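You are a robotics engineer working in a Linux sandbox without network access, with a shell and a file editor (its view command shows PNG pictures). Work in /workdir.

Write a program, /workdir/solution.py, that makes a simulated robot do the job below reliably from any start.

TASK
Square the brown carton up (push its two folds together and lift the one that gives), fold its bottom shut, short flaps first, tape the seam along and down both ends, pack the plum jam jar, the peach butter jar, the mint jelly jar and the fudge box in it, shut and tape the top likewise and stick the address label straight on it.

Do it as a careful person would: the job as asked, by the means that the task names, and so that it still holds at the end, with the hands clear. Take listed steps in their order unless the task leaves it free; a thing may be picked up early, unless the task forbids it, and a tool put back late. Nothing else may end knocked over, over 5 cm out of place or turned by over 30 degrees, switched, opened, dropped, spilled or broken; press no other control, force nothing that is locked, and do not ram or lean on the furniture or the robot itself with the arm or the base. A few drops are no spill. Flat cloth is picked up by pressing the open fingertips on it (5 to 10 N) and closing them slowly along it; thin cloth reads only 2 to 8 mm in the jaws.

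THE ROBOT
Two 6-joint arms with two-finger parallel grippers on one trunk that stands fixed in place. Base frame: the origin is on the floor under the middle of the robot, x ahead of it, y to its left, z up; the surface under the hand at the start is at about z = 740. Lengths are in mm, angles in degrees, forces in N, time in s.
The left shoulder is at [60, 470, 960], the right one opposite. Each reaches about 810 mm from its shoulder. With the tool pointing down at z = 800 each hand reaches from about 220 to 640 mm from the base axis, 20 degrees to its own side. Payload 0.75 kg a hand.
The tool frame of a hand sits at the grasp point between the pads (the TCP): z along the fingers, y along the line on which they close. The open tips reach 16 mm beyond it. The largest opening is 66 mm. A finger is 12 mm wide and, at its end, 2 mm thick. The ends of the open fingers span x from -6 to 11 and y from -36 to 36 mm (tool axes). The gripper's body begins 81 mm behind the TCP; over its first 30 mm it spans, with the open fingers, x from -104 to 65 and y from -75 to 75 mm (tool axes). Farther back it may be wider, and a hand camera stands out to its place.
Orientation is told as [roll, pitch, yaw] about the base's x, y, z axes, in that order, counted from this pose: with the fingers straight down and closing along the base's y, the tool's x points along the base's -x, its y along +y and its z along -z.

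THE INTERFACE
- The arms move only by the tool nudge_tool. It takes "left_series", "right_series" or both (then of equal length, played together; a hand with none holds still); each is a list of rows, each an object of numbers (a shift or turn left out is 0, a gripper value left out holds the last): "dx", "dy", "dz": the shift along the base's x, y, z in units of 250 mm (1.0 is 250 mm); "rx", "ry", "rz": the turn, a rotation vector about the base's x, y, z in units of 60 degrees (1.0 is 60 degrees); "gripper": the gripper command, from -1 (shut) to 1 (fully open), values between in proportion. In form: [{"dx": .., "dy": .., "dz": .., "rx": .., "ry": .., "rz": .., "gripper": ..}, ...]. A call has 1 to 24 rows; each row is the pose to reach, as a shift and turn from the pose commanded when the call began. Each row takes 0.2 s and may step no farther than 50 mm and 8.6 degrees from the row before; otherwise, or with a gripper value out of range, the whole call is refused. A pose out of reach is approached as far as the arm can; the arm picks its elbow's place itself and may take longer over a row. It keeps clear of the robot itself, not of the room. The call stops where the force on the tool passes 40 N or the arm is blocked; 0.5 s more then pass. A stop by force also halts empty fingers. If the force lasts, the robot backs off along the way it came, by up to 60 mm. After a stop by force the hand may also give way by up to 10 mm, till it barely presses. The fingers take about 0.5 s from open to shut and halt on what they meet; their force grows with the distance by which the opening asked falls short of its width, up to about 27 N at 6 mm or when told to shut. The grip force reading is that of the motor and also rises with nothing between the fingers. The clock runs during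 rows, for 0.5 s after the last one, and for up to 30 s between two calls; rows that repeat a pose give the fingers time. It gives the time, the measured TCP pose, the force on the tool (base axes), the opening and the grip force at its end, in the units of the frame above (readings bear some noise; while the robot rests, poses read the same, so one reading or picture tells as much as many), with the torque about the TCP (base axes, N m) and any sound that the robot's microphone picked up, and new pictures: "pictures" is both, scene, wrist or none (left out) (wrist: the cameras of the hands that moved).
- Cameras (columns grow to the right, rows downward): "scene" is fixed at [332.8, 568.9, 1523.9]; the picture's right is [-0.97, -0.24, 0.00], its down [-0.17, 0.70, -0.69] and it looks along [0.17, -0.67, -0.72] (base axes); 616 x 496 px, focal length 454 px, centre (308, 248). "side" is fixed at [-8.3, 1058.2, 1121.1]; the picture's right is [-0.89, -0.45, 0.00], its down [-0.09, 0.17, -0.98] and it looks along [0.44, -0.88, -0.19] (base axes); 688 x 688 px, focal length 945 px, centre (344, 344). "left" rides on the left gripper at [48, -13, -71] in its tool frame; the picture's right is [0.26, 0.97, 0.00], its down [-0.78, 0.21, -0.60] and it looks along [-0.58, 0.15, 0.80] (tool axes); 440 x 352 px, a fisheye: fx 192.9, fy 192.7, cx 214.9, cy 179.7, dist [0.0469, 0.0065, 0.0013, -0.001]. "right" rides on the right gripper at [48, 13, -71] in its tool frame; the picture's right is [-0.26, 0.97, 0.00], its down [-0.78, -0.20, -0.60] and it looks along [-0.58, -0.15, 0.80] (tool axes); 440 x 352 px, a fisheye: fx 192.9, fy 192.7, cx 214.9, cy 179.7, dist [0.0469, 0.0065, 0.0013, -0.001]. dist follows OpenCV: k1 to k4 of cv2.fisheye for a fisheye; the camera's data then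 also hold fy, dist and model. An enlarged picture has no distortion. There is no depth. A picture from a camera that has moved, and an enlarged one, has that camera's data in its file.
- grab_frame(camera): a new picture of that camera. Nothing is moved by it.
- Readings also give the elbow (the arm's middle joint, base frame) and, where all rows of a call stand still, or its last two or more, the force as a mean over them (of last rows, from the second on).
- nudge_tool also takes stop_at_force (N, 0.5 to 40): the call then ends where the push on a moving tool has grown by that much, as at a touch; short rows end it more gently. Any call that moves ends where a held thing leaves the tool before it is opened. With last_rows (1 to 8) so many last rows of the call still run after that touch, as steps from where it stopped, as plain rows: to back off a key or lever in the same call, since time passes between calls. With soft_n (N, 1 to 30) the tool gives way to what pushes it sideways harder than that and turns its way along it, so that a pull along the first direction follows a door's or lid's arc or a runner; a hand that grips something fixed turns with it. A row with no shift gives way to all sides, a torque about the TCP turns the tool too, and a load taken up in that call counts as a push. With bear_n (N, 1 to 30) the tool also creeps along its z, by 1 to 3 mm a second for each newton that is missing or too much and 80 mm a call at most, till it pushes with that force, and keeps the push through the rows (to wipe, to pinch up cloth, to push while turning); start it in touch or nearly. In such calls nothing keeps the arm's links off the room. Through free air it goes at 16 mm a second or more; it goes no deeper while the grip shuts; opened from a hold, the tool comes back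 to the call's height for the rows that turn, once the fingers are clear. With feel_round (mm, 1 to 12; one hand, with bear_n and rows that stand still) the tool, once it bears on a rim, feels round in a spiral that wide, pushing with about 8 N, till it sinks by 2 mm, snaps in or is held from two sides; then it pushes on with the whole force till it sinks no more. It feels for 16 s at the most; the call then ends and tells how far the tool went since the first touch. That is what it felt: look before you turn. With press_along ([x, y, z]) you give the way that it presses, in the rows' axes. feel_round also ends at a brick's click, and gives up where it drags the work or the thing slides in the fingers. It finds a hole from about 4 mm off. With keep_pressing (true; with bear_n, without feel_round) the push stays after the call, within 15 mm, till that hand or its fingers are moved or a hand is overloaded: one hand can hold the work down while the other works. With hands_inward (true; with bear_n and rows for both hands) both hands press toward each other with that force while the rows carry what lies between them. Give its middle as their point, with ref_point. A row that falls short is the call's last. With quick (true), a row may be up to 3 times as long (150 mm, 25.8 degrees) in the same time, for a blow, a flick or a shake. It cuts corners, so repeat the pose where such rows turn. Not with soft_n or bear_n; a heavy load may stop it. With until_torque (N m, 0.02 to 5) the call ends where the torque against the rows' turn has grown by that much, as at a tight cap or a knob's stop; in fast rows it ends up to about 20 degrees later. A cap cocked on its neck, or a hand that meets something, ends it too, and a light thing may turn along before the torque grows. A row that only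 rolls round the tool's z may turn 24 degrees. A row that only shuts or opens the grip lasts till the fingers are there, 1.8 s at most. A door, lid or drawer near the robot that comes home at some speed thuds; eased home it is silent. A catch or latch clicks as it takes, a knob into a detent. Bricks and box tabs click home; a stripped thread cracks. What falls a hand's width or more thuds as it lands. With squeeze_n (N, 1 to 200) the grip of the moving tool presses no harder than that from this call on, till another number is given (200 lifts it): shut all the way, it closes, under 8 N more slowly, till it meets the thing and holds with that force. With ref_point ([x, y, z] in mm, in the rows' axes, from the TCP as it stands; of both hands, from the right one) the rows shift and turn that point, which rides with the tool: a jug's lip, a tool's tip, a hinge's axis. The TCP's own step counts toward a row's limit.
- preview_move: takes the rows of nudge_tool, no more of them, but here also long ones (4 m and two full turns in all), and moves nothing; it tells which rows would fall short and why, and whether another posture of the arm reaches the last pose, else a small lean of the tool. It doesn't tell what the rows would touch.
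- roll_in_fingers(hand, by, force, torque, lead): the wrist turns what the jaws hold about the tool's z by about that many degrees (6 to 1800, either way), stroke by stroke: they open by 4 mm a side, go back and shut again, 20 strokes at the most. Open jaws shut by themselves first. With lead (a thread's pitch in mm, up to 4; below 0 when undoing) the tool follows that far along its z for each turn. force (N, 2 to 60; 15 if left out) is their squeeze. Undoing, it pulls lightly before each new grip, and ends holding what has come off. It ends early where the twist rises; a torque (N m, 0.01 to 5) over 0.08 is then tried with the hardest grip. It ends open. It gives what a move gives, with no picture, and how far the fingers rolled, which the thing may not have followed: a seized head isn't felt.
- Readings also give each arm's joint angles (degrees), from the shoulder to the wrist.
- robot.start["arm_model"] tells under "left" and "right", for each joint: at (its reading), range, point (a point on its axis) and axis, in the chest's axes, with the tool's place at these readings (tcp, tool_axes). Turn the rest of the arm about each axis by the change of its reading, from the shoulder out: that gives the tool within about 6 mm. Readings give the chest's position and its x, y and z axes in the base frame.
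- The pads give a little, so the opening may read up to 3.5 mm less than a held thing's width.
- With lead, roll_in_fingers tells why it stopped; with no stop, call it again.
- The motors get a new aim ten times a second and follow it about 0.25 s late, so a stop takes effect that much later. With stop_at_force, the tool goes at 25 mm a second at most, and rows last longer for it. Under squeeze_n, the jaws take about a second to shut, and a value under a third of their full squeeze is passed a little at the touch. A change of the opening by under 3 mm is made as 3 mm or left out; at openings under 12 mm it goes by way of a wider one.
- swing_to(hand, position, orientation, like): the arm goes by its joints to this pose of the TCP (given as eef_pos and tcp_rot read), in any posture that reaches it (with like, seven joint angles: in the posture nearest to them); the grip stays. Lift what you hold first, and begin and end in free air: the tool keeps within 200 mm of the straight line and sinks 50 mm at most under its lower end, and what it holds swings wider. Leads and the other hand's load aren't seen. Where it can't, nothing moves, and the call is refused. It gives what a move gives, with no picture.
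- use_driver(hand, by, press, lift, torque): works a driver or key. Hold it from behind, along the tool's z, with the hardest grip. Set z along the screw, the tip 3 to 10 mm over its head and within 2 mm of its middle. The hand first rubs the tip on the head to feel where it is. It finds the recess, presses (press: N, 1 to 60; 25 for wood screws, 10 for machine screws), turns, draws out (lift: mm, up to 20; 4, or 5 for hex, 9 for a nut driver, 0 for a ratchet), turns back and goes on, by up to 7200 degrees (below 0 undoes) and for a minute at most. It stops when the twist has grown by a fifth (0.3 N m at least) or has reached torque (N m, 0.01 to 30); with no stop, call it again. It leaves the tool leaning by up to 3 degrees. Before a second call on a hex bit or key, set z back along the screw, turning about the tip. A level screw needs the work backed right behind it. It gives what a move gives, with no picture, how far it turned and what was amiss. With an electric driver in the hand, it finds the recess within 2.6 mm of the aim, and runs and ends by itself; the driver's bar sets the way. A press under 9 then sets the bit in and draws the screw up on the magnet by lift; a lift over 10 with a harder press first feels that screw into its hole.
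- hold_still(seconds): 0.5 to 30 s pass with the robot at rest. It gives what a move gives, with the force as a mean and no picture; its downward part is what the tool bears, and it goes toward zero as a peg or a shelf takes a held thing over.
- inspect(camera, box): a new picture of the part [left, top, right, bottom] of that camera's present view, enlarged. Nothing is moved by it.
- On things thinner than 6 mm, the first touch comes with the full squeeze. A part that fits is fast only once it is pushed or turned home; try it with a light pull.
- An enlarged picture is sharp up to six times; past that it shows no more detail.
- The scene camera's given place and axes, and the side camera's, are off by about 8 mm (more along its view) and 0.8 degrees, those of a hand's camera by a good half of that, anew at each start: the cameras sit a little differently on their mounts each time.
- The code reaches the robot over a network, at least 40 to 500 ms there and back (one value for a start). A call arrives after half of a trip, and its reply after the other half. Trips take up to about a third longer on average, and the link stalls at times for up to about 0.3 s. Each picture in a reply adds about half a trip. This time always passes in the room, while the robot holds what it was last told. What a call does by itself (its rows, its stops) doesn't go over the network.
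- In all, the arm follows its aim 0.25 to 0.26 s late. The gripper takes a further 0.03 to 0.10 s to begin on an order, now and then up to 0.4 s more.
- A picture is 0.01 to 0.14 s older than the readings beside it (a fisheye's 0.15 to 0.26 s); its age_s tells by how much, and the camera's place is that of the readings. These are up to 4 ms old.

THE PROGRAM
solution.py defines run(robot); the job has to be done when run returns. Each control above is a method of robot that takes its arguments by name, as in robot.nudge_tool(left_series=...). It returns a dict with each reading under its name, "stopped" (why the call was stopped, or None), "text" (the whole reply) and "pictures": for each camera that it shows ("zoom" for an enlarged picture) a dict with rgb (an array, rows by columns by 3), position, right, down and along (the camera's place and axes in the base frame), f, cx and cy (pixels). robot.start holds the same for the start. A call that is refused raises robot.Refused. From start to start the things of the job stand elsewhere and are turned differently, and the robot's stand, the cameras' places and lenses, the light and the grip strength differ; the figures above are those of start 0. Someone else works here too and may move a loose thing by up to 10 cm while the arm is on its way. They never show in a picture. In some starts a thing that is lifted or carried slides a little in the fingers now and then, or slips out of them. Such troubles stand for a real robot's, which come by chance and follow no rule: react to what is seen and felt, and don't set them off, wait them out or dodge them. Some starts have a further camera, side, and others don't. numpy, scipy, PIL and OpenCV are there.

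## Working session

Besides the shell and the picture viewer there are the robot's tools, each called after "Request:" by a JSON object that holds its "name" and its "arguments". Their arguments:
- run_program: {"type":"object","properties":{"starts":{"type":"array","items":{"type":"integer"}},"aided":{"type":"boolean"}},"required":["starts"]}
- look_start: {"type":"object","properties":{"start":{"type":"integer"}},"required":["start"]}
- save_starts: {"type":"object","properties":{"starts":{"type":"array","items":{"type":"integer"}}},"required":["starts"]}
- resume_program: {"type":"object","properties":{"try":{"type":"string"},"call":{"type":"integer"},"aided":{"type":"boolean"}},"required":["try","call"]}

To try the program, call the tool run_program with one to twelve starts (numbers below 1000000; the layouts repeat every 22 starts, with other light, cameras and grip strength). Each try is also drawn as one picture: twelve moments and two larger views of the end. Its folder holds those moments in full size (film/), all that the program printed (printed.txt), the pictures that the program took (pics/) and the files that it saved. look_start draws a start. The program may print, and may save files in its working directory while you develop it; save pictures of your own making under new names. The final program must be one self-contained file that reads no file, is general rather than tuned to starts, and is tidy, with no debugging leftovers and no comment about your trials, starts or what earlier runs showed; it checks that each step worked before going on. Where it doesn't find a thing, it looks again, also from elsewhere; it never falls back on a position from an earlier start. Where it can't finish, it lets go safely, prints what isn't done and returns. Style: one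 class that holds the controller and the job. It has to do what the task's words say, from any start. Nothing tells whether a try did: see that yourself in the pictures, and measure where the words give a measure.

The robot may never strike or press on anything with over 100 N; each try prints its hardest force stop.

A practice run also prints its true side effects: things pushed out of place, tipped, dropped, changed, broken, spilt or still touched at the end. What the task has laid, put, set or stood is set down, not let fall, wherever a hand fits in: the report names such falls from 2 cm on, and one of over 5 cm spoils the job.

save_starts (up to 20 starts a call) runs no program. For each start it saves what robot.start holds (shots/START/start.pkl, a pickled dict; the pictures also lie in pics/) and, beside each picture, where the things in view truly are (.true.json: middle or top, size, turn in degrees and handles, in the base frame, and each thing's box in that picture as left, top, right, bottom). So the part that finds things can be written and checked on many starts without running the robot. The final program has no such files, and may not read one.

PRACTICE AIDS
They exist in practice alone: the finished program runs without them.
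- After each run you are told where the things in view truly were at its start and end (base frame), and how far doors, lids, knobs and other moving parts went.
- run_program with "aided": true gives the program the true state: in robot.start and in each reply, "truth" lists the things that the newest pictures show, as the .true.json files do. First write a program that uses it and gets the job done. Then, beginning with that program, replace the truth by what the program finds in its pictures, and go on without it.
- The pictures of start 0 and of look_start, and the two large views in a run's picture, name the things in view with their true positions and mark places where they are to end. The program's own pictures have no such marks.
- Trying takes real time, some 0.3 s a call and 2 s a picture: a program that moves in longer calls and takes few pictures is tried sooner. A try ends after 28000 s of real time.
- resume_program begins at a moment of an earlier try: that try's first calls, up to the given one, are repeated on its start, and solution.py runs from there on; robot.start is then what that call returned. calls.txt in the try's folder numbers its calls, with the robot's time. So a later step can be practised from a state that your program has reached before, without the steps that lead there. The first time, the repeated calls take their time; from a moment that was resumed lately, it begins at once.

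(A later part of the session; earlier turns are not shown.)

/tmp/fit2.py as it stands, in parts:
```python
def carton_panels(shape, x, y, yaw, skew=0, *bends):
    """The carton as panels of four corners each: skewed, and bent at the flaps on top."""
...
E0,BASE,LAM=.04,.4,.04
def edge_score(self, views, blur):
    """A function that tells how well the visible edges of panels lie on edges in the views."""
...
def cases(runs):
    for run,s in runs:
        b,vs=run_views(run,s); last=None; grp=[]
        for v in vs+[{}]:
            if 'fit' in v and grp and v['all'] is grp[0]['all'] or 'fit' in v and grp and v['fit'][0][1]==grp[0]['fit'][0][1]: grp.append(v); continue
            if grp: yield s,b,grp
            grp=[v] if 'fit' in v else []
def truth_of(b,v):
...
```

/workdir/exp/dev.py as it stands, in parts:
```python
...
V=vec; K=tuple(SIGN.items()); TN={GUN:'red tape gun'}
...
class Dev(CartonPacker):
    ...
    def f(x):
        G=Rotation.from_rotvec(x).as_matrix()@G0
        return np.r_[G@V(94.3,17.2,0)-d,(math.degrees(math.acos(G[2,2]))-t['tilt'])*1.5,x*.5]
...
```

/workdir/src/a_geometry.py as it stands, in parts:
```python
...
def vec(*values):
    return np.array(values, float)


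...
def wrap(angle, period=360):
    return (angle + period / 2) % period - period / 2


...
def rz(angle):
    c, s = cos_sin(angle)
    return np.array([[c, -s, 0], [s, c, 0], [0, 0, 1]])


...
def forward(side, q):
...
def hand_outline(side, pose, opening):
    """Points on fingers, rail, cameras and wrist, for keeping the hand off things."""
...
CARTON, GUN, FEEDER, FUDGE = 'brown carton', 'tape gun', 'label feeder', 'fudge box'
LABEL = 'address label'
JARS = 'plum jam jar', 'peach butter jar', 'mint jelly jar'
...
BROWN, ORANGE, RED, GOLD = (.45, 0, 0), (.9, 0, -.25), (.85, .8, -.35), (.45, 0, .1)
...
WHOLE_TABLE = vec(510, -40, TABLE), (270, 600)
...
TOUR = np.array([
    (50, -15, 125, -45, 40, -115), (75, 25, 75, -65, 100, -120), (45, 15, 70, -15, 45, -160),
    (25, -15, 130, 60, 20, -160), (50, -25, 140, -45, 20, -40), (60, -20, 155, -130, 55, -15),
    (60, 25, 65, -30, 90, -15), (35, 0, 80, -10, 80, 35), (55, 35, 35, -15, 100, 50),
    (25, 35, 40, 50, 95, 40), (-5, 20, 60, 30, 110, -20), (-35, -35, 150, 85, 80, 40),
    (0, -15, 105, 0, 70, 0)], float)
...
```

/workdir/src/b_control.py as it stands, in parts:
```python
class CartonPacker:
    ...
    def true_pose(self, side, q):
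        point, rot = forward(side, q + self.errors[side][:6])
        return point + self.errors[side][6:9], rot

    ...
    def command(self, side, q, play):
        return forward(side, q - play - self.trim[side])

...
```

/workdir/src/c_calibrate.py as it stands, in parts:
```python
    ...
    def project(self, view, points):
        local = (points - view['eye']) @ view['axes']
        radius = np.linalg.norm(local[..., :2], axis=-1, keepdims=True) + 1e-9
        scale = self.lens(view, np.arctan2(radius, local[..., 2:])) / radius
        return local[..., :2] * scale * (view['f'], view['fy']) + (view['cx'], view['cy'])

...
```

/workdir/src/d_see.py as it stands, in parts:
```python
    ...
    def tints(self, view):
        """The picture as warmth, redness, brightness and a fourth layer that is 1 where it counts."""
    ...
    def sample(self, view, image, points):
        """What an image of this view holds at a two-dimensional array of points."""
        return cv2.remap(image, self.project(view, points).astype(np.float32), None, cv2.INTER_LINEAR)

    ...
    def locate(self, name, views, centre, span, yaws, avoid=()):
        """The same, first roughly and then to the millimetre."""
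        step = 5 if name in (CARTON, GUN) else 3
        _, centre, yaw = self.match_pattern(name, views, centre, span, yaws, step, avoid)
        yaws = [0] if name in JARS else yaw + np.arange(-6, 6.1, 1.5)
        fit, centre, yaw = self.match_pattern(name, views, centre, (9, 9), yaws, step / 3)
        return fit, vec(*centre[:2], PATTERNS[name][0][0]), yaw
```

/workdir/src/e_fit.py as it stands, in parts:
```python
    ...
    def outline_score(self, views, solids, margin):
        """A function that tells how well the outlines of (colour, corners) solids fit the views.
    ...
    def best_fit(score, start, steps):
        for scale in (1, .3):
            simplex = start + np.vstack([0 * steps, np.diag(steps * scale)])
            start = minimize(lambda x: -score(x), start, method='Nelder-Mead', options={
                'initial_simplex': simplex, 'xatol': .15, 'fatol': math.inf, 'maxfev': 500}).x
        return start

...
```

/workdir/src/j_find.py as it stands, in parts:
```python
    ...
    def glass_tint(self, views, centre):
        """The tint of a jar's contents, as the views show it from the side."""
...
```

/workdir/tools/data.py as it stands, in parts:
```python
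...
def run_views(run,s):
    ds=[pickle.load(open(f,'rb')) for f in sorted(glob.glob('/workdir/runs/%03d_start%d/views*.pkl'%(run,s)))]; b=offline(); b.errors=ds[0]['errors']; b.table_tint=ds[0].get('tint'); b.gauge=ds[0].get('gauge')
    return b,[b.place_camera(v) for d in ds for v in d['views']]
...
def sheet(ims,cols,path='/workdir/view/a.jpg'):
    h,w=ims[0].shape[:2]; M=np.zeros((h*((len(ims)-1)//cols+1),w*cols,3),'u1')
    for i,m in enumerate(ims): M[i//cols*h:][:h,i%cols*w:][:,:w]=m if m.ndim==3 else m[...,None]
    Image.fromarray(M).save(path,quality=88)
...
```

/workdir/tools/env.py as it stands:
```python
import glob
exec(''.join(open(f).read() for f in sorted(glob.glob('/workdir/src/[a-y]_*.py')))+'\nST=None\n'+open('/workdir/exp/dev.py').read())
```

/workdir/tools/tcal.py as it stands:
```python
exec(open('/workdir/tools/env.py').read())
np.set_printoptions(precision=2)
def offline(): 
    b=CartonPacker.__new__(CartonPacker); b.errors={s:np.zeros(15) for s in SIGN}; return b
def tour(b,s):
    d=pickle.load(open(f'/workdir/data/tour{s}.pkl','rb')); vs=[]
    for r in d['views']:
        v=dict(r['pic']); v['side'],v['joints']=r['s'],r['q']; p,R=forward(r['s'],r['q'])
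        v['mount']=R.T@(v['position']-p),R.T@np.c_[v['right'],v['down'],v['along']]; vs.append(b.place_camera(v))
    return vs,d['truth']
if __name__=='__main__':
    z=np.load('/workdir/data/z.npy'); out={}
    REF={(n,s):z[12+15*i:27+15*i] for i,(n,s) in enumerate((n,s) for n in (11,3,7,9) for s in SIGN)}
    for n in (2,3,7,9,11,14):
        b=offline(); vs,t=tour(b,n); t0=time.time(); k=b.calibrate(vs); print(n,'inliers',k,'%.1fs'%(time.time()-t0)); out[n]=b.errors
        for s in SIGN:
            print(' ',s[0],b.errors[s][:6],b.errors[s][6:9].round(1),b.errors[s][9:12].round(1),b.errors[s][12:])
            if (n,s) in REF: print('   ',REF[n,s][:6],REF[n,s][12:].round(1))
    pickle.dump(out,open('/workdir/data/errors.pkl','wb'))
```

View /workdir/view/a.jpg

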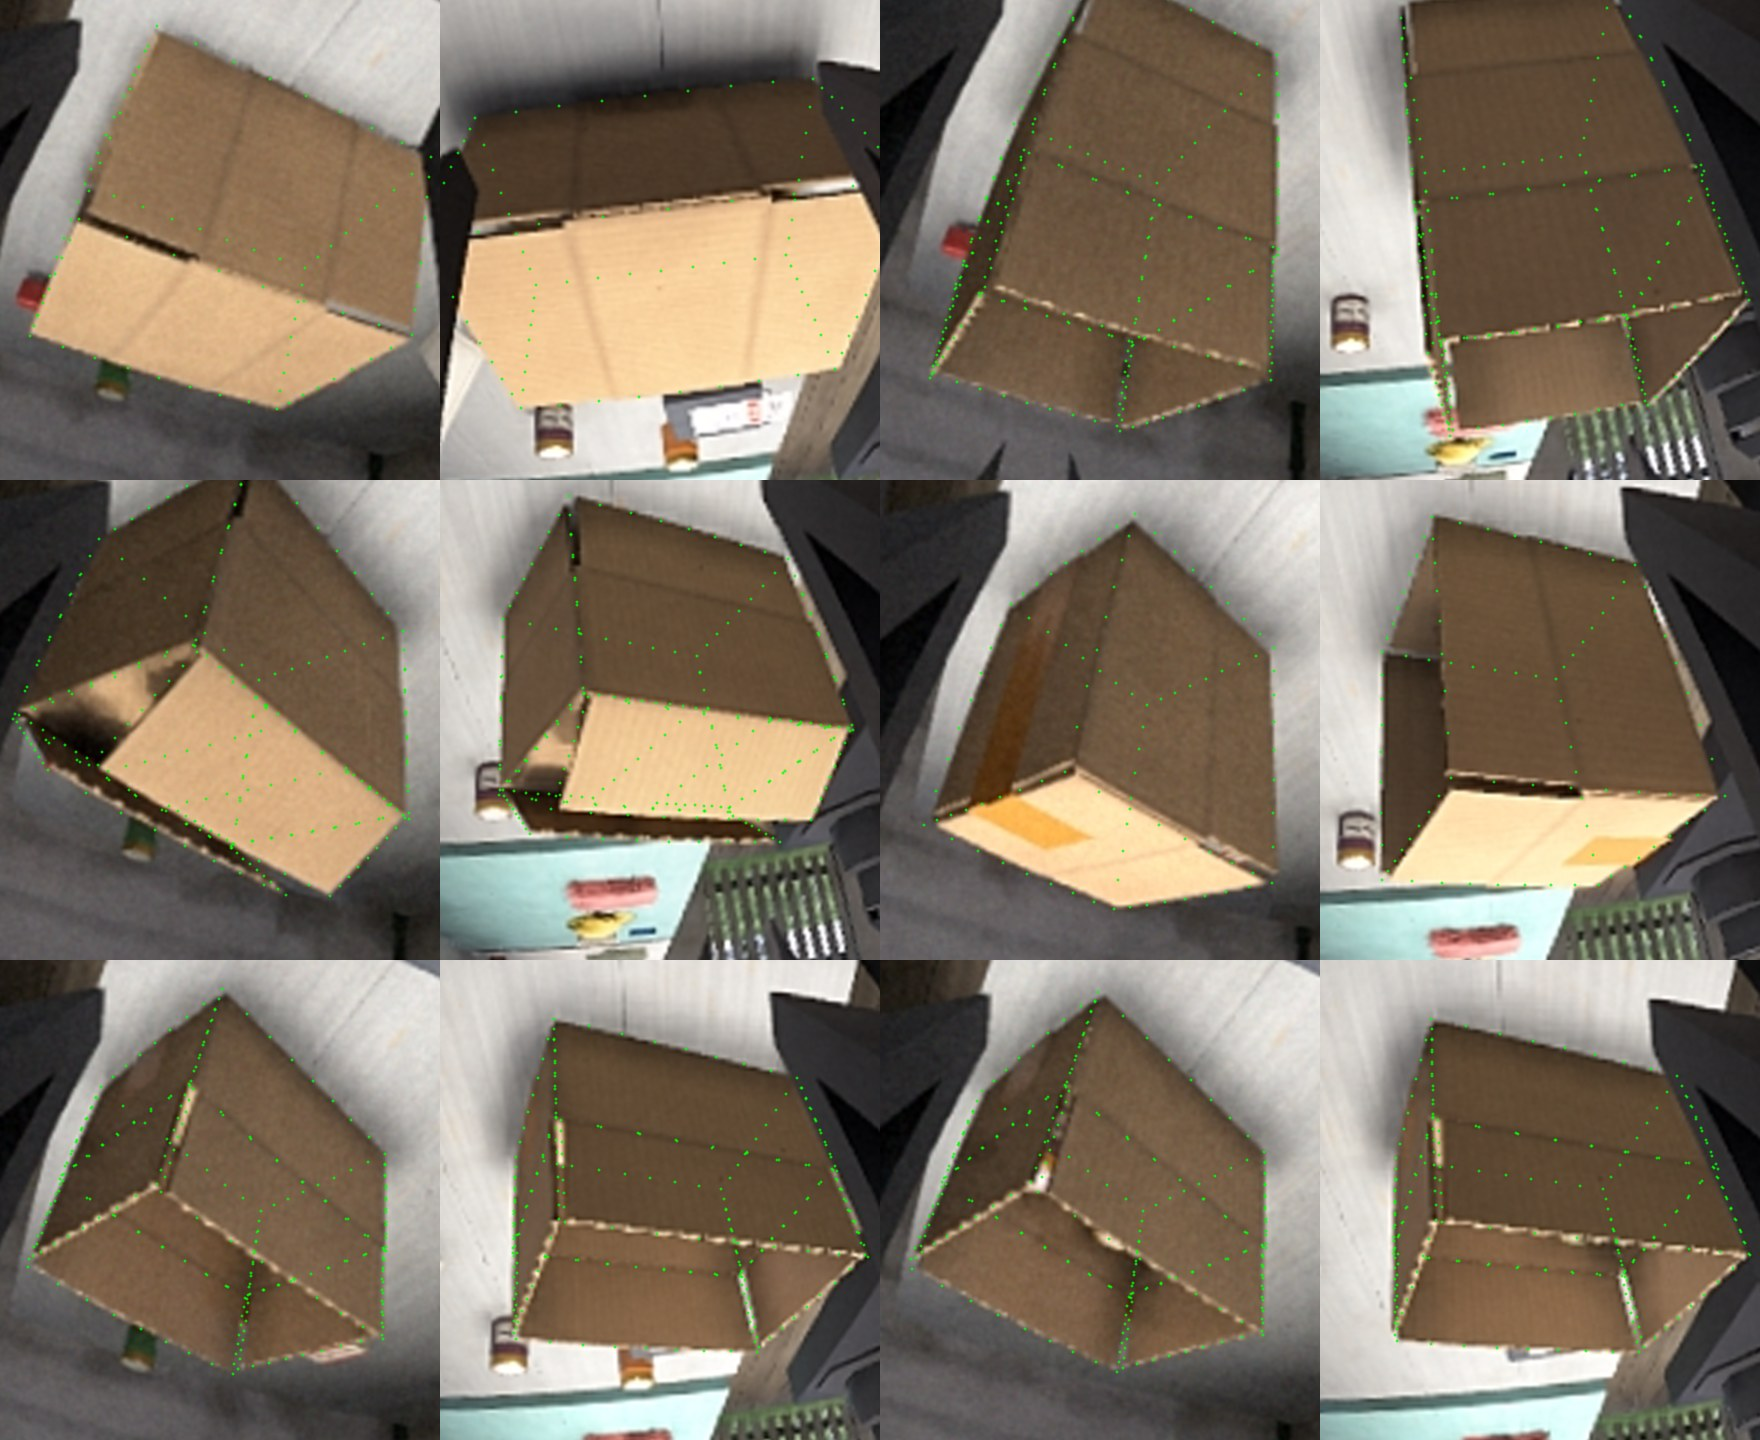

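```bash
cd /workdir; cat >> /tmp/fit2.py <<'E'
PRESET={'flat':[()],'lying':[()],'tube':[(80,),(50,),(15,)],
 **dict.fromkeys(('inverted','upright'),[(0,0,0,0,0),(0,0,0,85,85),(0,50,50,90,90),(0,88,88,90,90)])}
def fit_carton2(self, views, shapes):
    centre, yaw = self.things[CARTON]
    def solids(shape,x): return [(BROWN,p) for p in carton_panels(shape,*x)]
    outline = self.outline_score(views, solids('inverted',(*centre[:2], yaw, 0,0,0,0,0)), .25)
    rough, fine = self.edge_score(views,1.8), self.edge_score(views,.8)
    fits=[]
    for shape in shapes:
        def brown(x): return outline(solids(shape,x))[0]
        def near(x): return brown(x)*LAM+rough(carton_panels(shape,*x))
        def exact(x): return brown(x)*LAM/2+fine(carton_panels(shape,*x))-(x[3]**2/2 if len(x)>4 else 0)
        tried = [vec(centre[0] + x, centre[1] + y, yaw + turn, *bends)
                 for x, y, turn, bends in itertools.product((0, -55, 55), (0, -55, 55), (0, -30, 30, -60, 60, 90), PRESET[shape])]
        starts=[max(tried[:len(PRESET[shape])], key=brown)] + sorted(tried, key=brown)[-3:]
        n=4 if shape=='tube' else 3
        starts=[np.r_[self.best_fit(lambda p:brown(np.r_[p,x[n:]]),x[:n],vec(20,20,12,12)[:n]),x[n:]] for x in starts]
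        x=max(starts,key=near); x[2]=yaw+wrap(x[2]-yaw,180)
        for score,step in ((near,5),(near,3),(exact,2)):
            for i in range(4,len(x)):
                x=max((np.r_[x[:i],a,x[i+1:]] for a in (np.arange(-15,121 if i>5 else 94,3) if score is near else x[i]+np.arange(-6,6.1))),key=score)
            m=min(4,len(x)) if score is exact else n
            x[:m]=self.best_fit(lambda p:score(np.r_[p,x[m:]]),x[:m],vec(1,1,.5,.7)[:m]*step)
        fits.append((near(x),shape,x,outline(solids(shape,x))[1]))
    return max(fits,key=lambda f:f[0])
E
cat > /tmp/t3.py <<'E'
import sys,time
exec(open('/workdir/tools/env.py').read()); exec(open('/workdir/tools/data.py').read()); exec(open('/tmp/fit2.py').read())
for a in sys.argv[2:]: exec(a)
cv2.setNumThreads(1)
R=[]
for s,b,g in cases([(81,int(k)) for k in sys.argv[1].split(',')]):
    r=truth_of(b,g[0])
    if not r: continue
    sh,xt=r; b.things=g[0]['things']; t0=time.process_time()
    sc,_,x,pur=fit_carton2(b,g,[sh]); e=x-xt; e[:2]=(rz(-xt[2])@V(*e[:2],0))[:2]; e[2]=wrap(e[2],180)
    print(s,g[0]['step'],sh,len(g),'err',e[:4],xt[4:].round(),x[4:],'%.2f %.0fs'%(pur,time.process_time()-t0),flush=True)
E
export OMP_NUM_THREADS=1 OPENBLAS_NUM_THREADS=1; python3 /tmp/t3.py 11 > /tmp/o1 & python3 /tmp/t3.py 6,18 > /tmp/o2; wait; cat /tmp/o1 /tmp/o2 | sed 's/  */ /g'
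```

```text
11 open flat 2 err [ 0.53 -0.23 -0.49] [] [] 0.90 0s
11 open flat 2 err [ 0.64 -0.17 0.26] [] [] 0.88 0s
11 open flat 2 err [-0.12 0.54 0.03] [] [] 0.92 0s
11 open flat 2 err [ 0.51 -0.39 -0.08] [] [] 0.90 0s
11 open tube 2 err [-0.66 -0.82 0.5 0.66] [] [] 0.94 0s
11 bottom inverted 2 err [-5.29 -2.25 1.62 0.89] [0. 1. 0. 1.] [ 0. -2. 5. -7.] 0.87 1s
11 bottom inverted 2 err [-1.15 -1.53 1.05 0.7 ] [ 0. 1. 91. 91.] [-1. 6. 90. 90.] 0.86 1s
11 bottom inverted 1 err [ 1.16 -2.71 -2.73 -2.22] [-0. 1. 91. 91.] [ 0. 3. 67. 89.] 0.89 1s
11 bottom inverted 1 err [-0.3 -1.54 1.06 -0.08] [85. 91. 94. 95.] [86. 93. 59. 90.] 0.88 1s
11 bottom inverted 2 err [ 0.7 0.36 -1.43 -2.41] [50. 53. 90. 91.] [51. 56. 89. 88.] 0.93 1s
11 bottom inverted 1 err [ 2.48 0.32 -1.12 -2.01] [85. 90. 90. 91.] [86. 93. 60. 90.] 0.90 1s
11 bottom inverted 2 err [ 1.01 0.4 -1.1 -1.75] [90. 90. 91. 91.] [81. 81. 90. 90.] 0.86 1s
11 flip lying 2 err [ 2.37 -1.02 -0.67] [] [] 0.82 0s
11 pack upright 2 err [ 2.56 -2.12 -0.6 -0.02] [ 0. -1. -0. 0.] [0. 3. 0. 3.] 0.89 1s
11 pack upright 2 err [ 3.9 -2.8 -0.24 -0.07] [ 0. -1. -0. 0.] [-1. -2. -3. 2.] 0.87 1s
11 pack upright 2 err [ 2.91 -3.21 -0.32 0.62] [ 0. -1. -0. 0.] [ 0. -1. -3. 3.] 0.89 1s
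11 pack upright 2 err [ 1.9 -2.31 -0.33 0.37] [ 0. -1. -2. 0.] [ 0. -3. 1. -3.] 0.88 1s
11 top upright 2 err [ 0.59 -2.34 -0. 0.75] [ 0. -1. -2. 0.] [-1. -2. 2. -4.] 0.87 1s
11 top upright 1 err [ 2.55 -0.38 -0.08 0.1 ] [86. 90. 90. 90.] [93. 92. 89. 90.] 0.89 1s
11 top upright 2 err [ 1.43 0.89 -0.99 -1.22] [90. 90. 90. 90.] [77. 78. 90. 90.] 0.76 1s
6 open flat 2 err [-0.1 -1.29 0.22] [] [] 0.88 0s
6 open flat 2 err [-0.37 -1.15 0.56] [] [] 0.88 0s
6 open tube 2 err [-1.8 -1.47 -0.37 0.47] [] [] 0.90 0s
6 bottom inverted 2 err [ 5.39 -1.59 -0.28 -0.88] [-0. 1. 0. 0.] [1. 3. 0. 0.] 0.85 1s
6 bottom inverted 2 err [ 1.6 -1.59 -1.39 -0.18] [-0. 1. 96. 98.] [ 0. 0. 97. 125.] 0.88 1s
6 bottom inverted 1 err [-2.26 3.75 -1.29 -2.81] [ 0. 1. 88. 86.] [ 8. -6. 56. 89.] 0.94 1s
6 bottom inverted 1 err [-2.16 -2.94 3.36 2.02] [85. 90. 90. 90.] [87. 87. 61. 87.] 0.88 1s
6 bottom inverted 2 err [-0.23 -0.74 -0.35 0.15] [90. 90. 90. 90.] [82. 81. 86. 86.] 0.88 1s
6 flip lying 2 err [ 0.7 -0.42 0.69] [] [] 0.82 0s
6 pack upright 2 err [ 4.83 -3.2 0.12 -3.14] [ 1. -1. -0. 1.] [ 2. 6. -1. 6.] 0.89 1s
18 open flat 2 err [ 0.12 -1.9 0.48] [] [] 0.94 0s
18 open flat 2 err [ 0.13 -1.07 0.04] [] [] 0.90 0s
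18 open tube 2 err [-0.64 -1.81 -1.1 0.46] [] [] 0.91 0s
18 bottom inverted 2 err [-3.51 -1.47 1.2 -0.12] [ 0. 1. -0. 1.] [ 0. -2. 5. -9.] 0.87 1s
18 bottom inverted 2 err [-0.14 -1.61 -0.36 -0.35] [ 0. 0. 108. 17.] [ -1. 4. 109. 19.] 0.89 1s
18 bottom inverted 1 err [-0.42 2.93 -0.75 -1.71] [ 0. 0. 102. 17.] [ 3. -6. 68. 15.] 0.89 1s
18 bottom inverted 2 err [-4.14 2.05 1.84 -1.98] [ 1. 1. 87. 17.] [ 6. -1. 3. 18.] 0.86 1s
18 bottom inverted 2 err [ 0.68 -3.58 -2.61 -2.61] [ 1. 2. 109. 17.] [ -3. 6. -18. 4.] 0.83 1s
18 bottom inverted 1 err [-0.41 2.99 -1.05 -2.34] [ 0. 1. 103. 17.] [14. -8. 53. 12.] 0.93 1s
18 bottom inverted 2 err [-2.52 -1.68 -1.47 -2.23] [ 1. 1. 95. 17.] [ 3. 1. 6. 18.] 0.89 1s
18 bottom inverted 1 err [ 0.04 3.49 -3.52 -3.52] [ 0. 1. 95. 17.] [ 9. 2. 72. 4.] 0.90 1s
18 bottom inverted 2 err [ 0.68 -3.36 -0.62 -1.77] [ 1. 1. 95. 18.] [-3. -3. 5. 18.] 0.87 1s
18 bottom inverted 2 err [-0.49 0.77 -3.52 -1.81] [ 1. -0. 105. 17.] [ 1. 2. 75. 2.] 0.88 1s
18 bottom inverted 1 err [-0.99 1.89 0.46 -0.63] [ 0. -0. 104. 17.] [ 4. -2. 65. 15.] 0.90 1s
18 bottom inverted 2 err [-2.17 2.58 -0.3 -2.02] [ 1. 1. 97. 18.] [ 9. -1. 3. 18.] 0.88 1s
18 bottom inverted 1 err [-0.77 4.51 -1.32 -1.98] [ 0. 1. 97. 18.] [10. 0. 72. 4.] 0.93 1s
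```

```bash
cd /workdir; cat > /tmp/t4.py <<'E'
# local accuracy of the edge score, started at the truth
import sys,time
exec(open('/workdir/tools/env.py').read()); exec(open('/workdir/tools/data.py').read()); exec(open('/tmp/fit2.py').read())
cv2.setNumThreads(1)
C=[(s,b,g,truth_of(b,g[0])) for s,b,g in cases([(81,int(k)) for k in sys.argv[1].split(',')]) if len(g)==2]
C=[c for c in C if c[3] and c[3][0] in('inverted','upright')]
for E0,BASE,blur in ((.04,.4,.8),(.1,.25,.8),(.3,.1,.8),(.02,.5,.8),(.1,.25,1.3),(.1,0,.8)):
    R={}
    for s,b,g,(sh,xt) in C:
        xt=np.nan_to_num(xt,nan=90); f=b.edge_score(g,blur); sc=V(1,1,.5,.7,1,1,1,1)
        r=minimize(lambda p:-f(carton_panels(sh,*(xt+p*sc))),np.zeros(8),method='BFGS',options=dict(eps=.3,maxiter=25))
        e=r.x*sc; e[:2]=(rz(-xt[2])@V(*e[:2],0))[:2]; R.setdefault(sh[:3]+('-open' if xt[4]<20 else '-mid' if xt[4]<70 else '-shut'),[]).append(e)
    print(E0,BASE,blur)
    for k,v in sorted(R.items()): print('  ',k,len(v),np.mean(v,0).round(1),np.std(v,0).round(1))
E
export OMP_NUM_THREADS=1 OPENBLAS_NUM_THREADS=1; python3 /tmp/t4.py 11,6,10,13,14,15,3 | sed 's/  */ /g'
```

```text
0.04 0.4 0.8
 inv-mid 6 [-0.6 -0.4 -1.1 -1.5 0.4 1.4 0.5 -0.3] [1.3 1.8 0.8 0.9 2.3 1.3 0.6 1.5]
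 inv-open 18 [ 1. -0.1 -0.4 0.2 -0.4 1.8 1.3 0.9] [2.3 1.6 0.6 0.9 1.1 2.1 2.3 1.7]
 inv-shut 6 [-0.4 -0.5 -0.7 -1.9 -3.3 -1.6 -0.5 -1.3] [1.4 1.5 0.8 1.1 3.5 3. 2.5 0.8]
 upr-mid 6 [ 0.4 -0.1 -0.7 -0.6 1.7 2.1 0.5 1.3] [0.5 0.8 0.1 0.5 0.8 1.3 0.4 0.6]
 upr-open 25 [ 0.2 -0.5 -0.3 -0.2 1.2 0.9 0.8 -0.1] [1.6 2.2 0.7 0.7 1.2 1.6 1.6 1.6]
 upr-shut 3 [-0.2 0.4 -0.9 -2.3 -8.3 -1.9 -0.4 -0.7] [0.4 0.5 0.7 1.6 5.8 1.6 0.8 0.6]
0.1 0.25 0.8
 inv-mid 6 [-0.5 -0.5 -1.1 -1.2 0.4 1.4 0.6 -0.1] [1.5 1.9 0.8 0.9 2.3 0.9 0.8 1.1]
 inv-open 18 [ 1. -0.3 -0.2 0. -0.7 1.8 0.9 0.8] [2.2 1.5 0.6 1.1 1.8 2.6 2.2 2. ]
 inv-shut 6 [-0.3 -0.5 -0.9 -1.8 -2.3 -1.6 -1.6 -1. ] [1. 1.4 0.6 1. 3. 3.1 1.4 1.3]
 upr-mid 6 [ 0.5 0. -0.7 -0.7 2.6 2.3 1. 1.7] [0.7 0.9 0.2 0.5 0.5 1. 0.7 1. ]
 upr-open 25 [ 0.4 -0.6 -0.2 -0.4 1.6 1.3 0.8 0.4] [1.1 1.7 0.6 0.7 1.2 1.2 1.4 1.2]
 upr-shut 3 [ 0.2 -0. -1.2 -1.8 -8.3 -2.4 -0.2 -0.5] [0.4 0.6 0.5 0.6 5.7 2.1 0.5 0.8]
0.3 0.1 0.8
 inv-mid 6 [-0.3 -0.6 -1.2 -1. 1.5 1.4 0.4 0.2] [1.9 1.7 0.8 1.1 1.3 1. 0.4 0.8]
 inv-open 18 [ 0.9 -0.5 -0.2 -0.1 -0.4 2.2 0.9 0.4] [2.3 1.5 0.9 1.5 1.8 2.8 1.5 1.1]
 inv-shut 6 [-0.1 -0.6 -0.5 -1.6 -1.2 0.1 -0.8 -0.9] [1.9 1.3 0.8 0.5 1.2 1.1 0.8 0.6]
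 upr-mid 6 [ 0.4 0.1 -0.3 -0.6 3.6 2.3 0.6 1.4] [0.8 0.9 0.3 0.7 0.8 1.4 0.5 0.8]
 upr-open 25 [ 0.3 -0.6 -0.3 -0.5 1.5 1.4 1. 0.8] [1. 1.7 0.7 0.7 0.8 1.6 1.4 1.3]
 upr-shut 3 [ 0.2 0.4 -0.8 -1.5 -1.6 -0.8 0.1 -0.1] [1.2 0.2 0.4 0.3 1.6 1.1 0.2 0.4]
0.02 0.5 0.8
 inv-mid 6 [-0.4 -0.3 -0.9 -1.7 0.9 2. 0.3 -0.2] [1.4 1.8 0.6 0.9 0.8 1.6 0.8 1.3]
 inv-open 18 [ 0.8 -0.2 -0.6 0.1 -0.8 1.9 1.3 0.6] [2.4 1.8 0.8 1.1 2. 2.1 2.4 2.4]
 inv-shut 6 [-0.1 0.4 -0.9 -1.8 -2.4 -2.3 -1.4 -1.1] [1. 2.2 0.8 1.5 2.6 3.3 1.5 1.2]
 upr-mid 6 [ 0.4 0.2 -0.6 -0.7 0.9 1.2 1.1 1.4] [0.6 0.8 0.4 0.3 0.5 0.9 0.9 0.6]
 upr-open 25 [ 0.2 0.1 -0.2 -0.3 1.4 0.2 0.8 -0.1] [1.6 2.6 0.5 0.9 1.2 1.5 1.3 1.6]
 upr-shut 3 [ 1.2 0.8 -0.7 -3.5 -3.1 -4.9 0.6 -0.1] [2.2 0.2 0.7 3.9 3.2 6.5 0.9 0.1]
0.1 0.25 1.3
 inv-mid 6 [ 0.2 -0.6 -1. -2. 0.8 1.2 0.2 -0.2] [1.7 1.7 0.8 0.9 1.1 0.8 0.8 1.2]
 inv-open 18 [ 0.7 -0.5 -0.1 0. -0.3 1. 0.2 0.6] [2.4 1.4 0.9 1.2 1.3 2. 1.4 1.3]
 inv-shut 6 [ 0.1 -0.7 -0.8 -1.4 -2.5 -2. -1.1 -1.4] [1.7 1.6 0.6 1.1 2.9 3. 1.3 1.8]
 upr-mid 6 [ 0.8 0.1 -0.7 -0.7 2. 1.9 0.7 1. ] [0.7 0.9 0.3 0.3 0.5 1.2 0.7 0.9]
 upr-open 25 [ 0.4 -1. -0.2 -0.2 2. 1.2 0.9 0.5] [1.6 2.3 1. 1. 1.5 2.1 1.7 1.7]
 upr-shut 3 [ 0. 0.6 -0.6 -1.3 -8.2 -8.6 0.3 -1.4] [1.3 0.5 0.4 0.3 4.3 5. 0. 1.7]
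0.1 0 0.8
 inv-mid 6 [ 0.2 -0.5 -1.1 -1.4 0.6 1.7 -0.3 -0.1] [1.9 2. 0.8 1. 1.2 1.3 1.1 1. ]
 inv-open 18 [ 1.2 -0.5 -0.1 0.2 -0.7 2.2 0.6 0.1] [3. 1.6 0.7 1.6 1.7 2.6 2.1 1.3]
 inv-shut 6 [-0.3 -0. -0.5 -1.6 -2.4 -2.3 -0.6 -2.7] [1.3 1.1 0.7 1.1 3.2 2.8 1.2 4.2]
 upr-mid 6 [ 0.6 0.3 -0.6 -0.9 2.7 2.4 1.1 1.6] [0.8 0.8 0.3 0.4 0.5 1.4 0.3 0.8]
 upr-open 25 [ 0.2 -0.5 -0.3 -0.4 1.4 1. 0.8 0.1] [1.1 2. 0.5 0.9 0.8 1.3 1.3 1.4]
 upr-shut 3 [ 0.7 0.6 -0.8 -1.6 -4.3 0.5 -0.2 -0.4] [1.4 0.3 0.4 0.6 3.4 3.3 0.4 0.5]
```

```bash
cd /workdir
cat > /tmp/v2.py <<'E'
exec(open('/workdir/tools/env.py').read()); exec(open('/workdir/tools/data.py').read())
ims=[]
for s in (11,10,14):
    b,vs=run_views(81,s); w=[v for v in vs if v['step']=='label']
    ims+=[v['rgb'] for v in w[1:5]]
    print(s,[v['truth']['red tape gun']['centre'] for v in vs if 'red tape gun' in v['truth']][::25])
    for v in w[2:4]: print(v['side'],v['truth'].get(LABEL),b.true_pose('left',v['joints'] if v['side']=='left' else v['other'])[0])
sheet(ims,4)
b,vs=run_views(81,6); views=vs[:26]; lids=[]
for _ in range(7):
    lids.append(b.locate(JARS[0], views, *WHOLE_TABLE, [0], [lid[1] for lid in lids])); print(lids[-1][:2],b.glass_tint(views,lids[-1][1]))
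E
python3 /tmp/v2.py | cut -c1-330
```

```text
11 [[439.0, -313.0, 769.0], [439.0, -313.0, 769.0], [442.0, -304.0, 769.0], [205.0, 67.0, 952.0]]
left {'name': 'address label', 'centre': [359.0, 278.0, 815.0], 'size': [76.0, 114.0, 0.0], 'yaw': -85.0, 'tilt': 0, 'foot_top_z': [814.0, 816.0]} [318.29 308.83 998.63]
left {'name': 'address label', 'centre': [359.0, 278.0, 815.0], 'size': [76.0, 114.0, 0.0], 'yaw': -85.0, 'tilt': 0, 'foot_top_z': [814.0, 816.0]} [299.4  353.79 873.53]
10 [[439.0, -213.0, 769.0], [439.0, -213.0, 769.0], [436.0, -205.0, 769.0], [220.0, 77.0, 956.0]]
left {'name': 'address label', 'centre': [422.0, 36.0, 944.0], 'size': [76.0, 114.0, 0.0], 'yaw': -105.0, 'tilt': 18, 'foot_top_z': [928.0, 960.0]} [379.07  86.71 946.32]
right {'name': 'address label', 'centre': [422.0, 36.0, 944.0], 'size': [76.0, 114.0, 0.0], 'yaw': -105.0, 'tilt': 18, 'foot_top_z': [928.0, 960.0]} [378.51  86.92 946.12]
14 [[439.0, -313.0, 769.0], [439.0, -313.0, 769.0], [438.0, -366.0, 769.0], [443.0, -364.0, 769.0]]
left {'name': 'address label', 'centre': [354.0, 247.0, 815.0], 'size': [76.0, 114.0, 0.0], 'yaw': -72.0, 'tilt': 0, 'foot_top_z': [814.0, 816.0]} [385.06  54.93 945.42]
right {'name': 'address label', 'centre': [354.0, 247.0, 815.0], 'size': [76.0, 114.0, 0.0], 'yaw': -72.0, 'tilt': 0, 'foot_top_z': [814.0, 816.0]} [385.4   54.73 945.9 ]
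(np.float32(0.5999285), array([630., 159., 806.])) [ 0.97  0.1  -0.65]
(np.float32(0.59923047), array([592., -54., 806.])) [ 0.08 -0.58 -0.85]
(np.float32(0.49422646), array([741., 214., 806.])) [ 0.38  0.   -0.65]
(np.float32(0.40279952), array([274., 438., 806.])) [ 0.15  0.04 -0.47]
(np.float32(0.39365435), array([ 473., -429.,  806.])) [ 0.2   0.03 -0.19]
(np.float32(0.34930256), array([323., 405., 806.])) [-0.01  0.02 -0.44]
(np.float32(0.32300478), array([404., 409., 806.])) [-0.1   0.02 -1.18]
```

View /workdir/view/a.jpg

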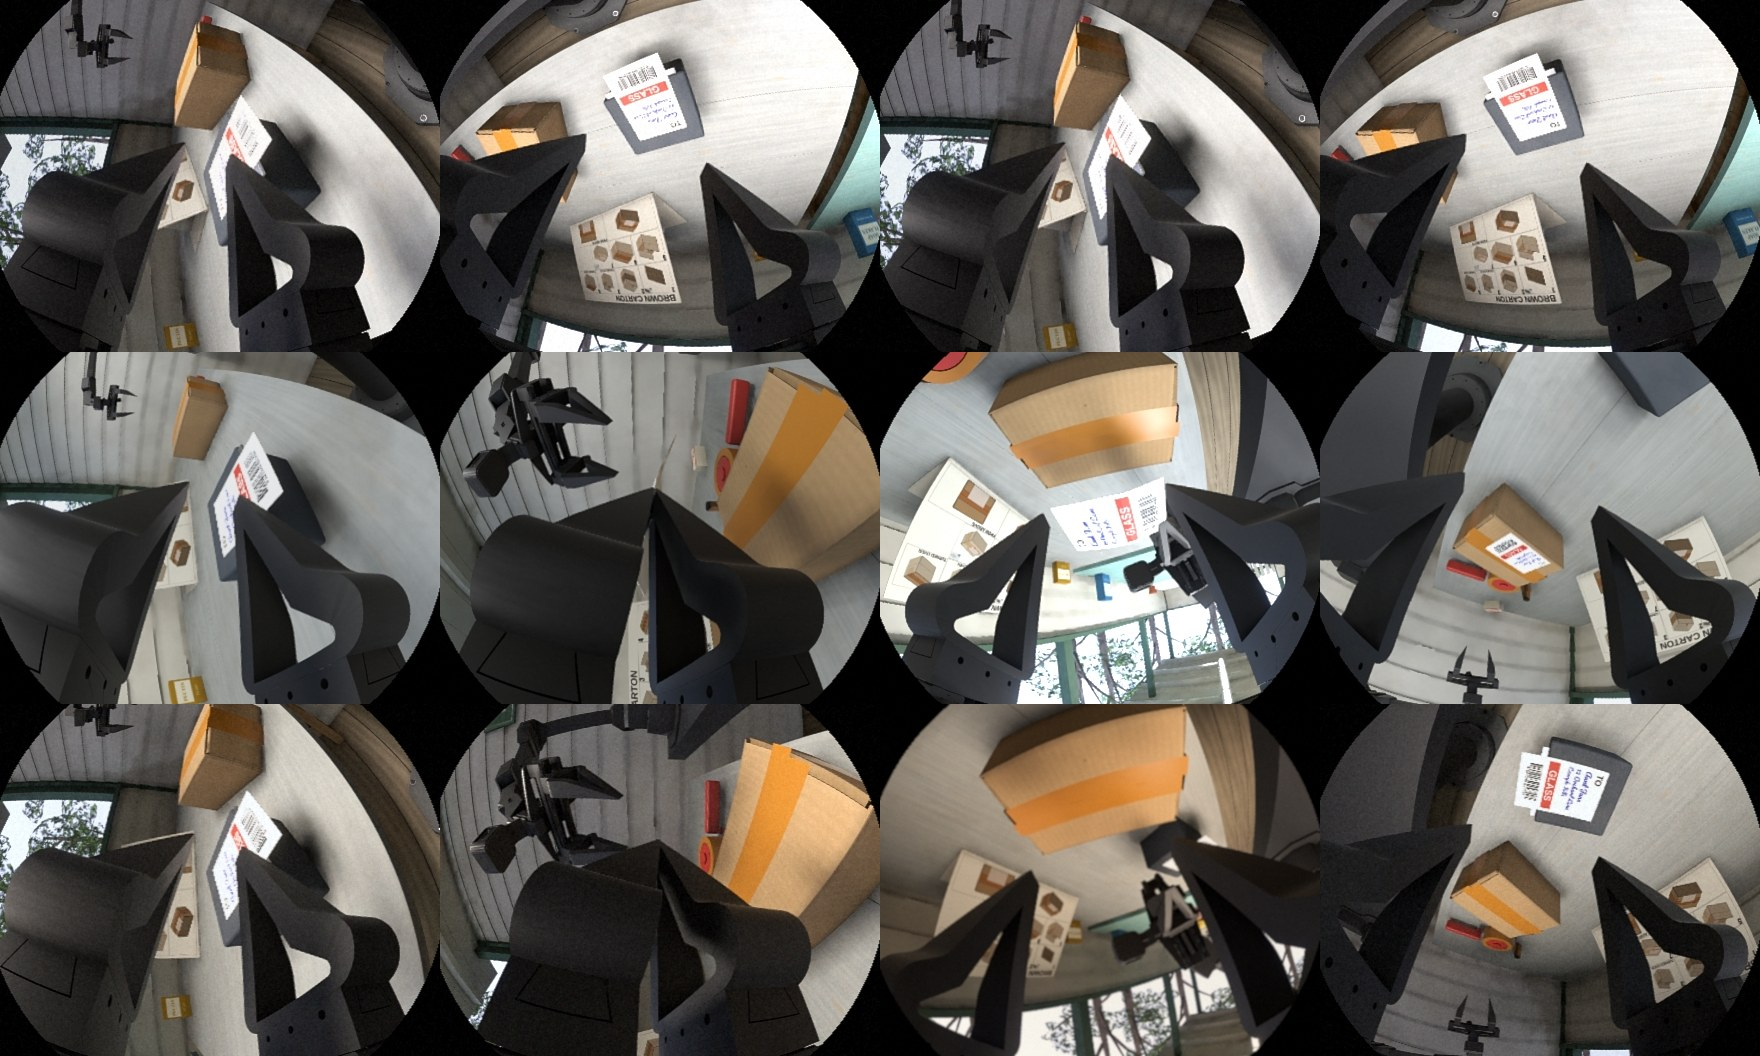

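```bash
cd /workdir; grep -h "! found" runs/08[01]_start*/log.txt; ./lg 81 11 label | head -12; grep -h "! seen" runs/08[01]_start*/log.txt | python3 -c "
import sys,re,collections
d=collections.defaultdict(list)
for l in sys.stdin:
    m=re.match(r'! seen (\D+) ([\d.]+)',l); d[m[1]].append(float(m[2]))
for k,v in d.items(): print(k,sorted(v)[:14],len(v))
"; cat > /tmp/v3.py <<'E'
exec(open('/workdir/tools/env.py').read()); exec(open('/workdir/tools/data.py').read())
b,vs=run_views(81,6); views=vs[:26]; ims=[]
for P in (V(279,447,790),V(741,214,790)):
  c=[]
  for v in views:
    p=b.project(v,P); ok=b.sample(v,b.tints(v),P[None,None])[0,0,3]
    if ok>.9: c.append((np.linalg.norm(v['eye']-P),cv2.resize(cv2.getRectSubPix(v['rgb'],(70,70),tuple(map(float,p))),(210,210),interpolation=cv2.INTER_CUBIC)))
  print(len(c),[round(x[0]) for x in c]); c.sort(key=lambda x:x[0]); ims+=([x[1] for x in c]+[np.zeros((210,210,3),'u1')]*7)[:7]
sheet(ims,7)
for q in TOUR: print(q,hand_outline('left',forward('left',q),66)[:,2].min().round(),forward('left',q)[0].round())
E
python3 /tmp/v3.py
```

```text
! found brow 0.82 tape 0.77 addr 0.75 fudg 0.82 plum 0.63 peac 0.58 mint 0.62
! found brow 0.87 tape 0.74 addr 0.73 fudg 0.83 plum 0.64 peac 0.59 mint 0.56
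! found brow 0.83 tape 0.72 addr 0.76 fudg 0.79 plum 0.58 peac 0.56 mint 0.56
! found brow 0.71 tape 0.74 addr 0.78 fudg 0.82 plum 0.64 peac 0.60 mint 0.59
! found brow 0.68 tape 0.74 addr 0.67 fudg 0.79 plum 0.59 peac 0.51 mint 0.69
! found brow 0.87 tape 0.74 addr 0.74 fudg 0.83 plum 0.64 peac 0.59 mint 0.56
! found brow 0.73 tape 0.78 addr 0.73 fudg 0.81 plum 0.57 peac 0.58 mint 0.56
! found brow 0.86 tape 0.81 addr 0.77 fudg 0.70 plum 0.58 peac 0.58 mint 0.68
! found brow 0.76 tape 0.78 addr 0.77 fudg 0.72 plum 0.62 peac 0.58 mint 0.61
! found brow 0.82 tape 0.75 addr 0.79 fudg 0.77 plum 0.62 peac 0.58 mint 0.68
! found brow 0.77 tape 0.74 addr 0.74 fudg 0.78 plum 0.38 peac 0.60 mint 0.60
== label 969
! searched address label 0.67 [1. 1. 0.] 0.0
! seen address label 0.37 [-2. -2. 0.] 0.0
! searched address label 0.63 [0. 0. 0.] 0.0
err [2.7 1.1] -1
! seen address label 0.37 [-1. -2. 0.] 0.0
! searched address label 0.66 [-1. 0. 0.] 0.0
err [1.7 1.1] -1
! seen address label 0.37 [0. -2. 0.] 0.0
! searched address label 0.65 [1. 0. 0.] 0.0
err [2.7 1.1] -1
label -80 | l e[0 0 1] F[-4 5 10] o1 | r e[0 1 0] F[0 0 0] o66
plum jam jar [0.25, 0.44, 0.47, 0.47, 0.47, 0.48, 0.49, 0.49, 0.5, 0.5, 0.5, 0.5, 0.51, 0.51] 34
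tape gun [0.49, 0.53, 0.54, 0.56, 0.56, 0.56, 0.57, 0.57, 0.58, 0.58, 0.58, 0.59, 0.59, 0.59] 39
peach butter jar [0.4, 0.47, 0.47, 0.5, 0.51, 0.51, 0.51, 0.52, 0.52, 0.53, 0.53, 0.53, 0.54, 0.55] 28
mint jelly jar [0.43, 0.45, 0.45, 0.46, 0.47, 0.48, 0.48, 0.48, 0.49, 0.51, 0.51, 0.52, 0.53, 0.53] 20
fudge box [0.06, 0.82, 0.82, 0.84, 0.84, 0.84, 0.85, 0.86, 0.86, 0.87, 0.87, 0.87, 0.87, 0.87] 25
address label [0.37, 0.37, 0.37, 0.41, 0.48, 0.51, 0.58, 0.58] 8
7 [508, 360, 819, 793, 741, 987, 964]
19 [492, 555, 477, 518, 558, 509, 540, 546, 532, 646, 686, 568, 690, 729, 759, 613, 704, 616, 889]
[  50.  -15.  125.  -45.   40. -115.] 1009.0 [ 370.  242. 1025.]
[  75.   25.   75.  -65.  100. -120.] 1035.0 [ 343.  103. 1079.]
[  45.   15.   70.  -15.   45. -160.] 1115.0 [ 501.   81. 1137.]
[  25.  -15.  130.   60.   20. -160.] 990.0 [ 404.  244. 1028.]
[ 50. -25. 140. -45.  20. -40.] 970.0 [ 321.  234. 1007.]
[  60.  -20.  155. -130.   55.  -15.] 936.0 [ 329.  255. 1044.]
[ 60.  25.  65. -30.  90. -15.] 1002.0 [ 387.  104. 1034.]
[ 35.   0.  80. -10.  80.  35.] 1108.0 [ 426.  256. 1127.]
[ 55.  35.  35. -15. 100.  50.] 1066.0 [ 409.   61. 1084.]
[25. 35. 40. 50. 95. 40.] 1085.0 [ 473.  109. 1121.]
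[ -5.  20.  60.  30. 110. -20.] 1070.0 [ 482.  413. 1102.]
[-35. -35. 150.  85.  80.  40.] 994.0 [ 314.  409. 1083.]
[  0. -15. 105.   0.  70.   0.] 1060.0 [ 408.  470. 1078.]
```

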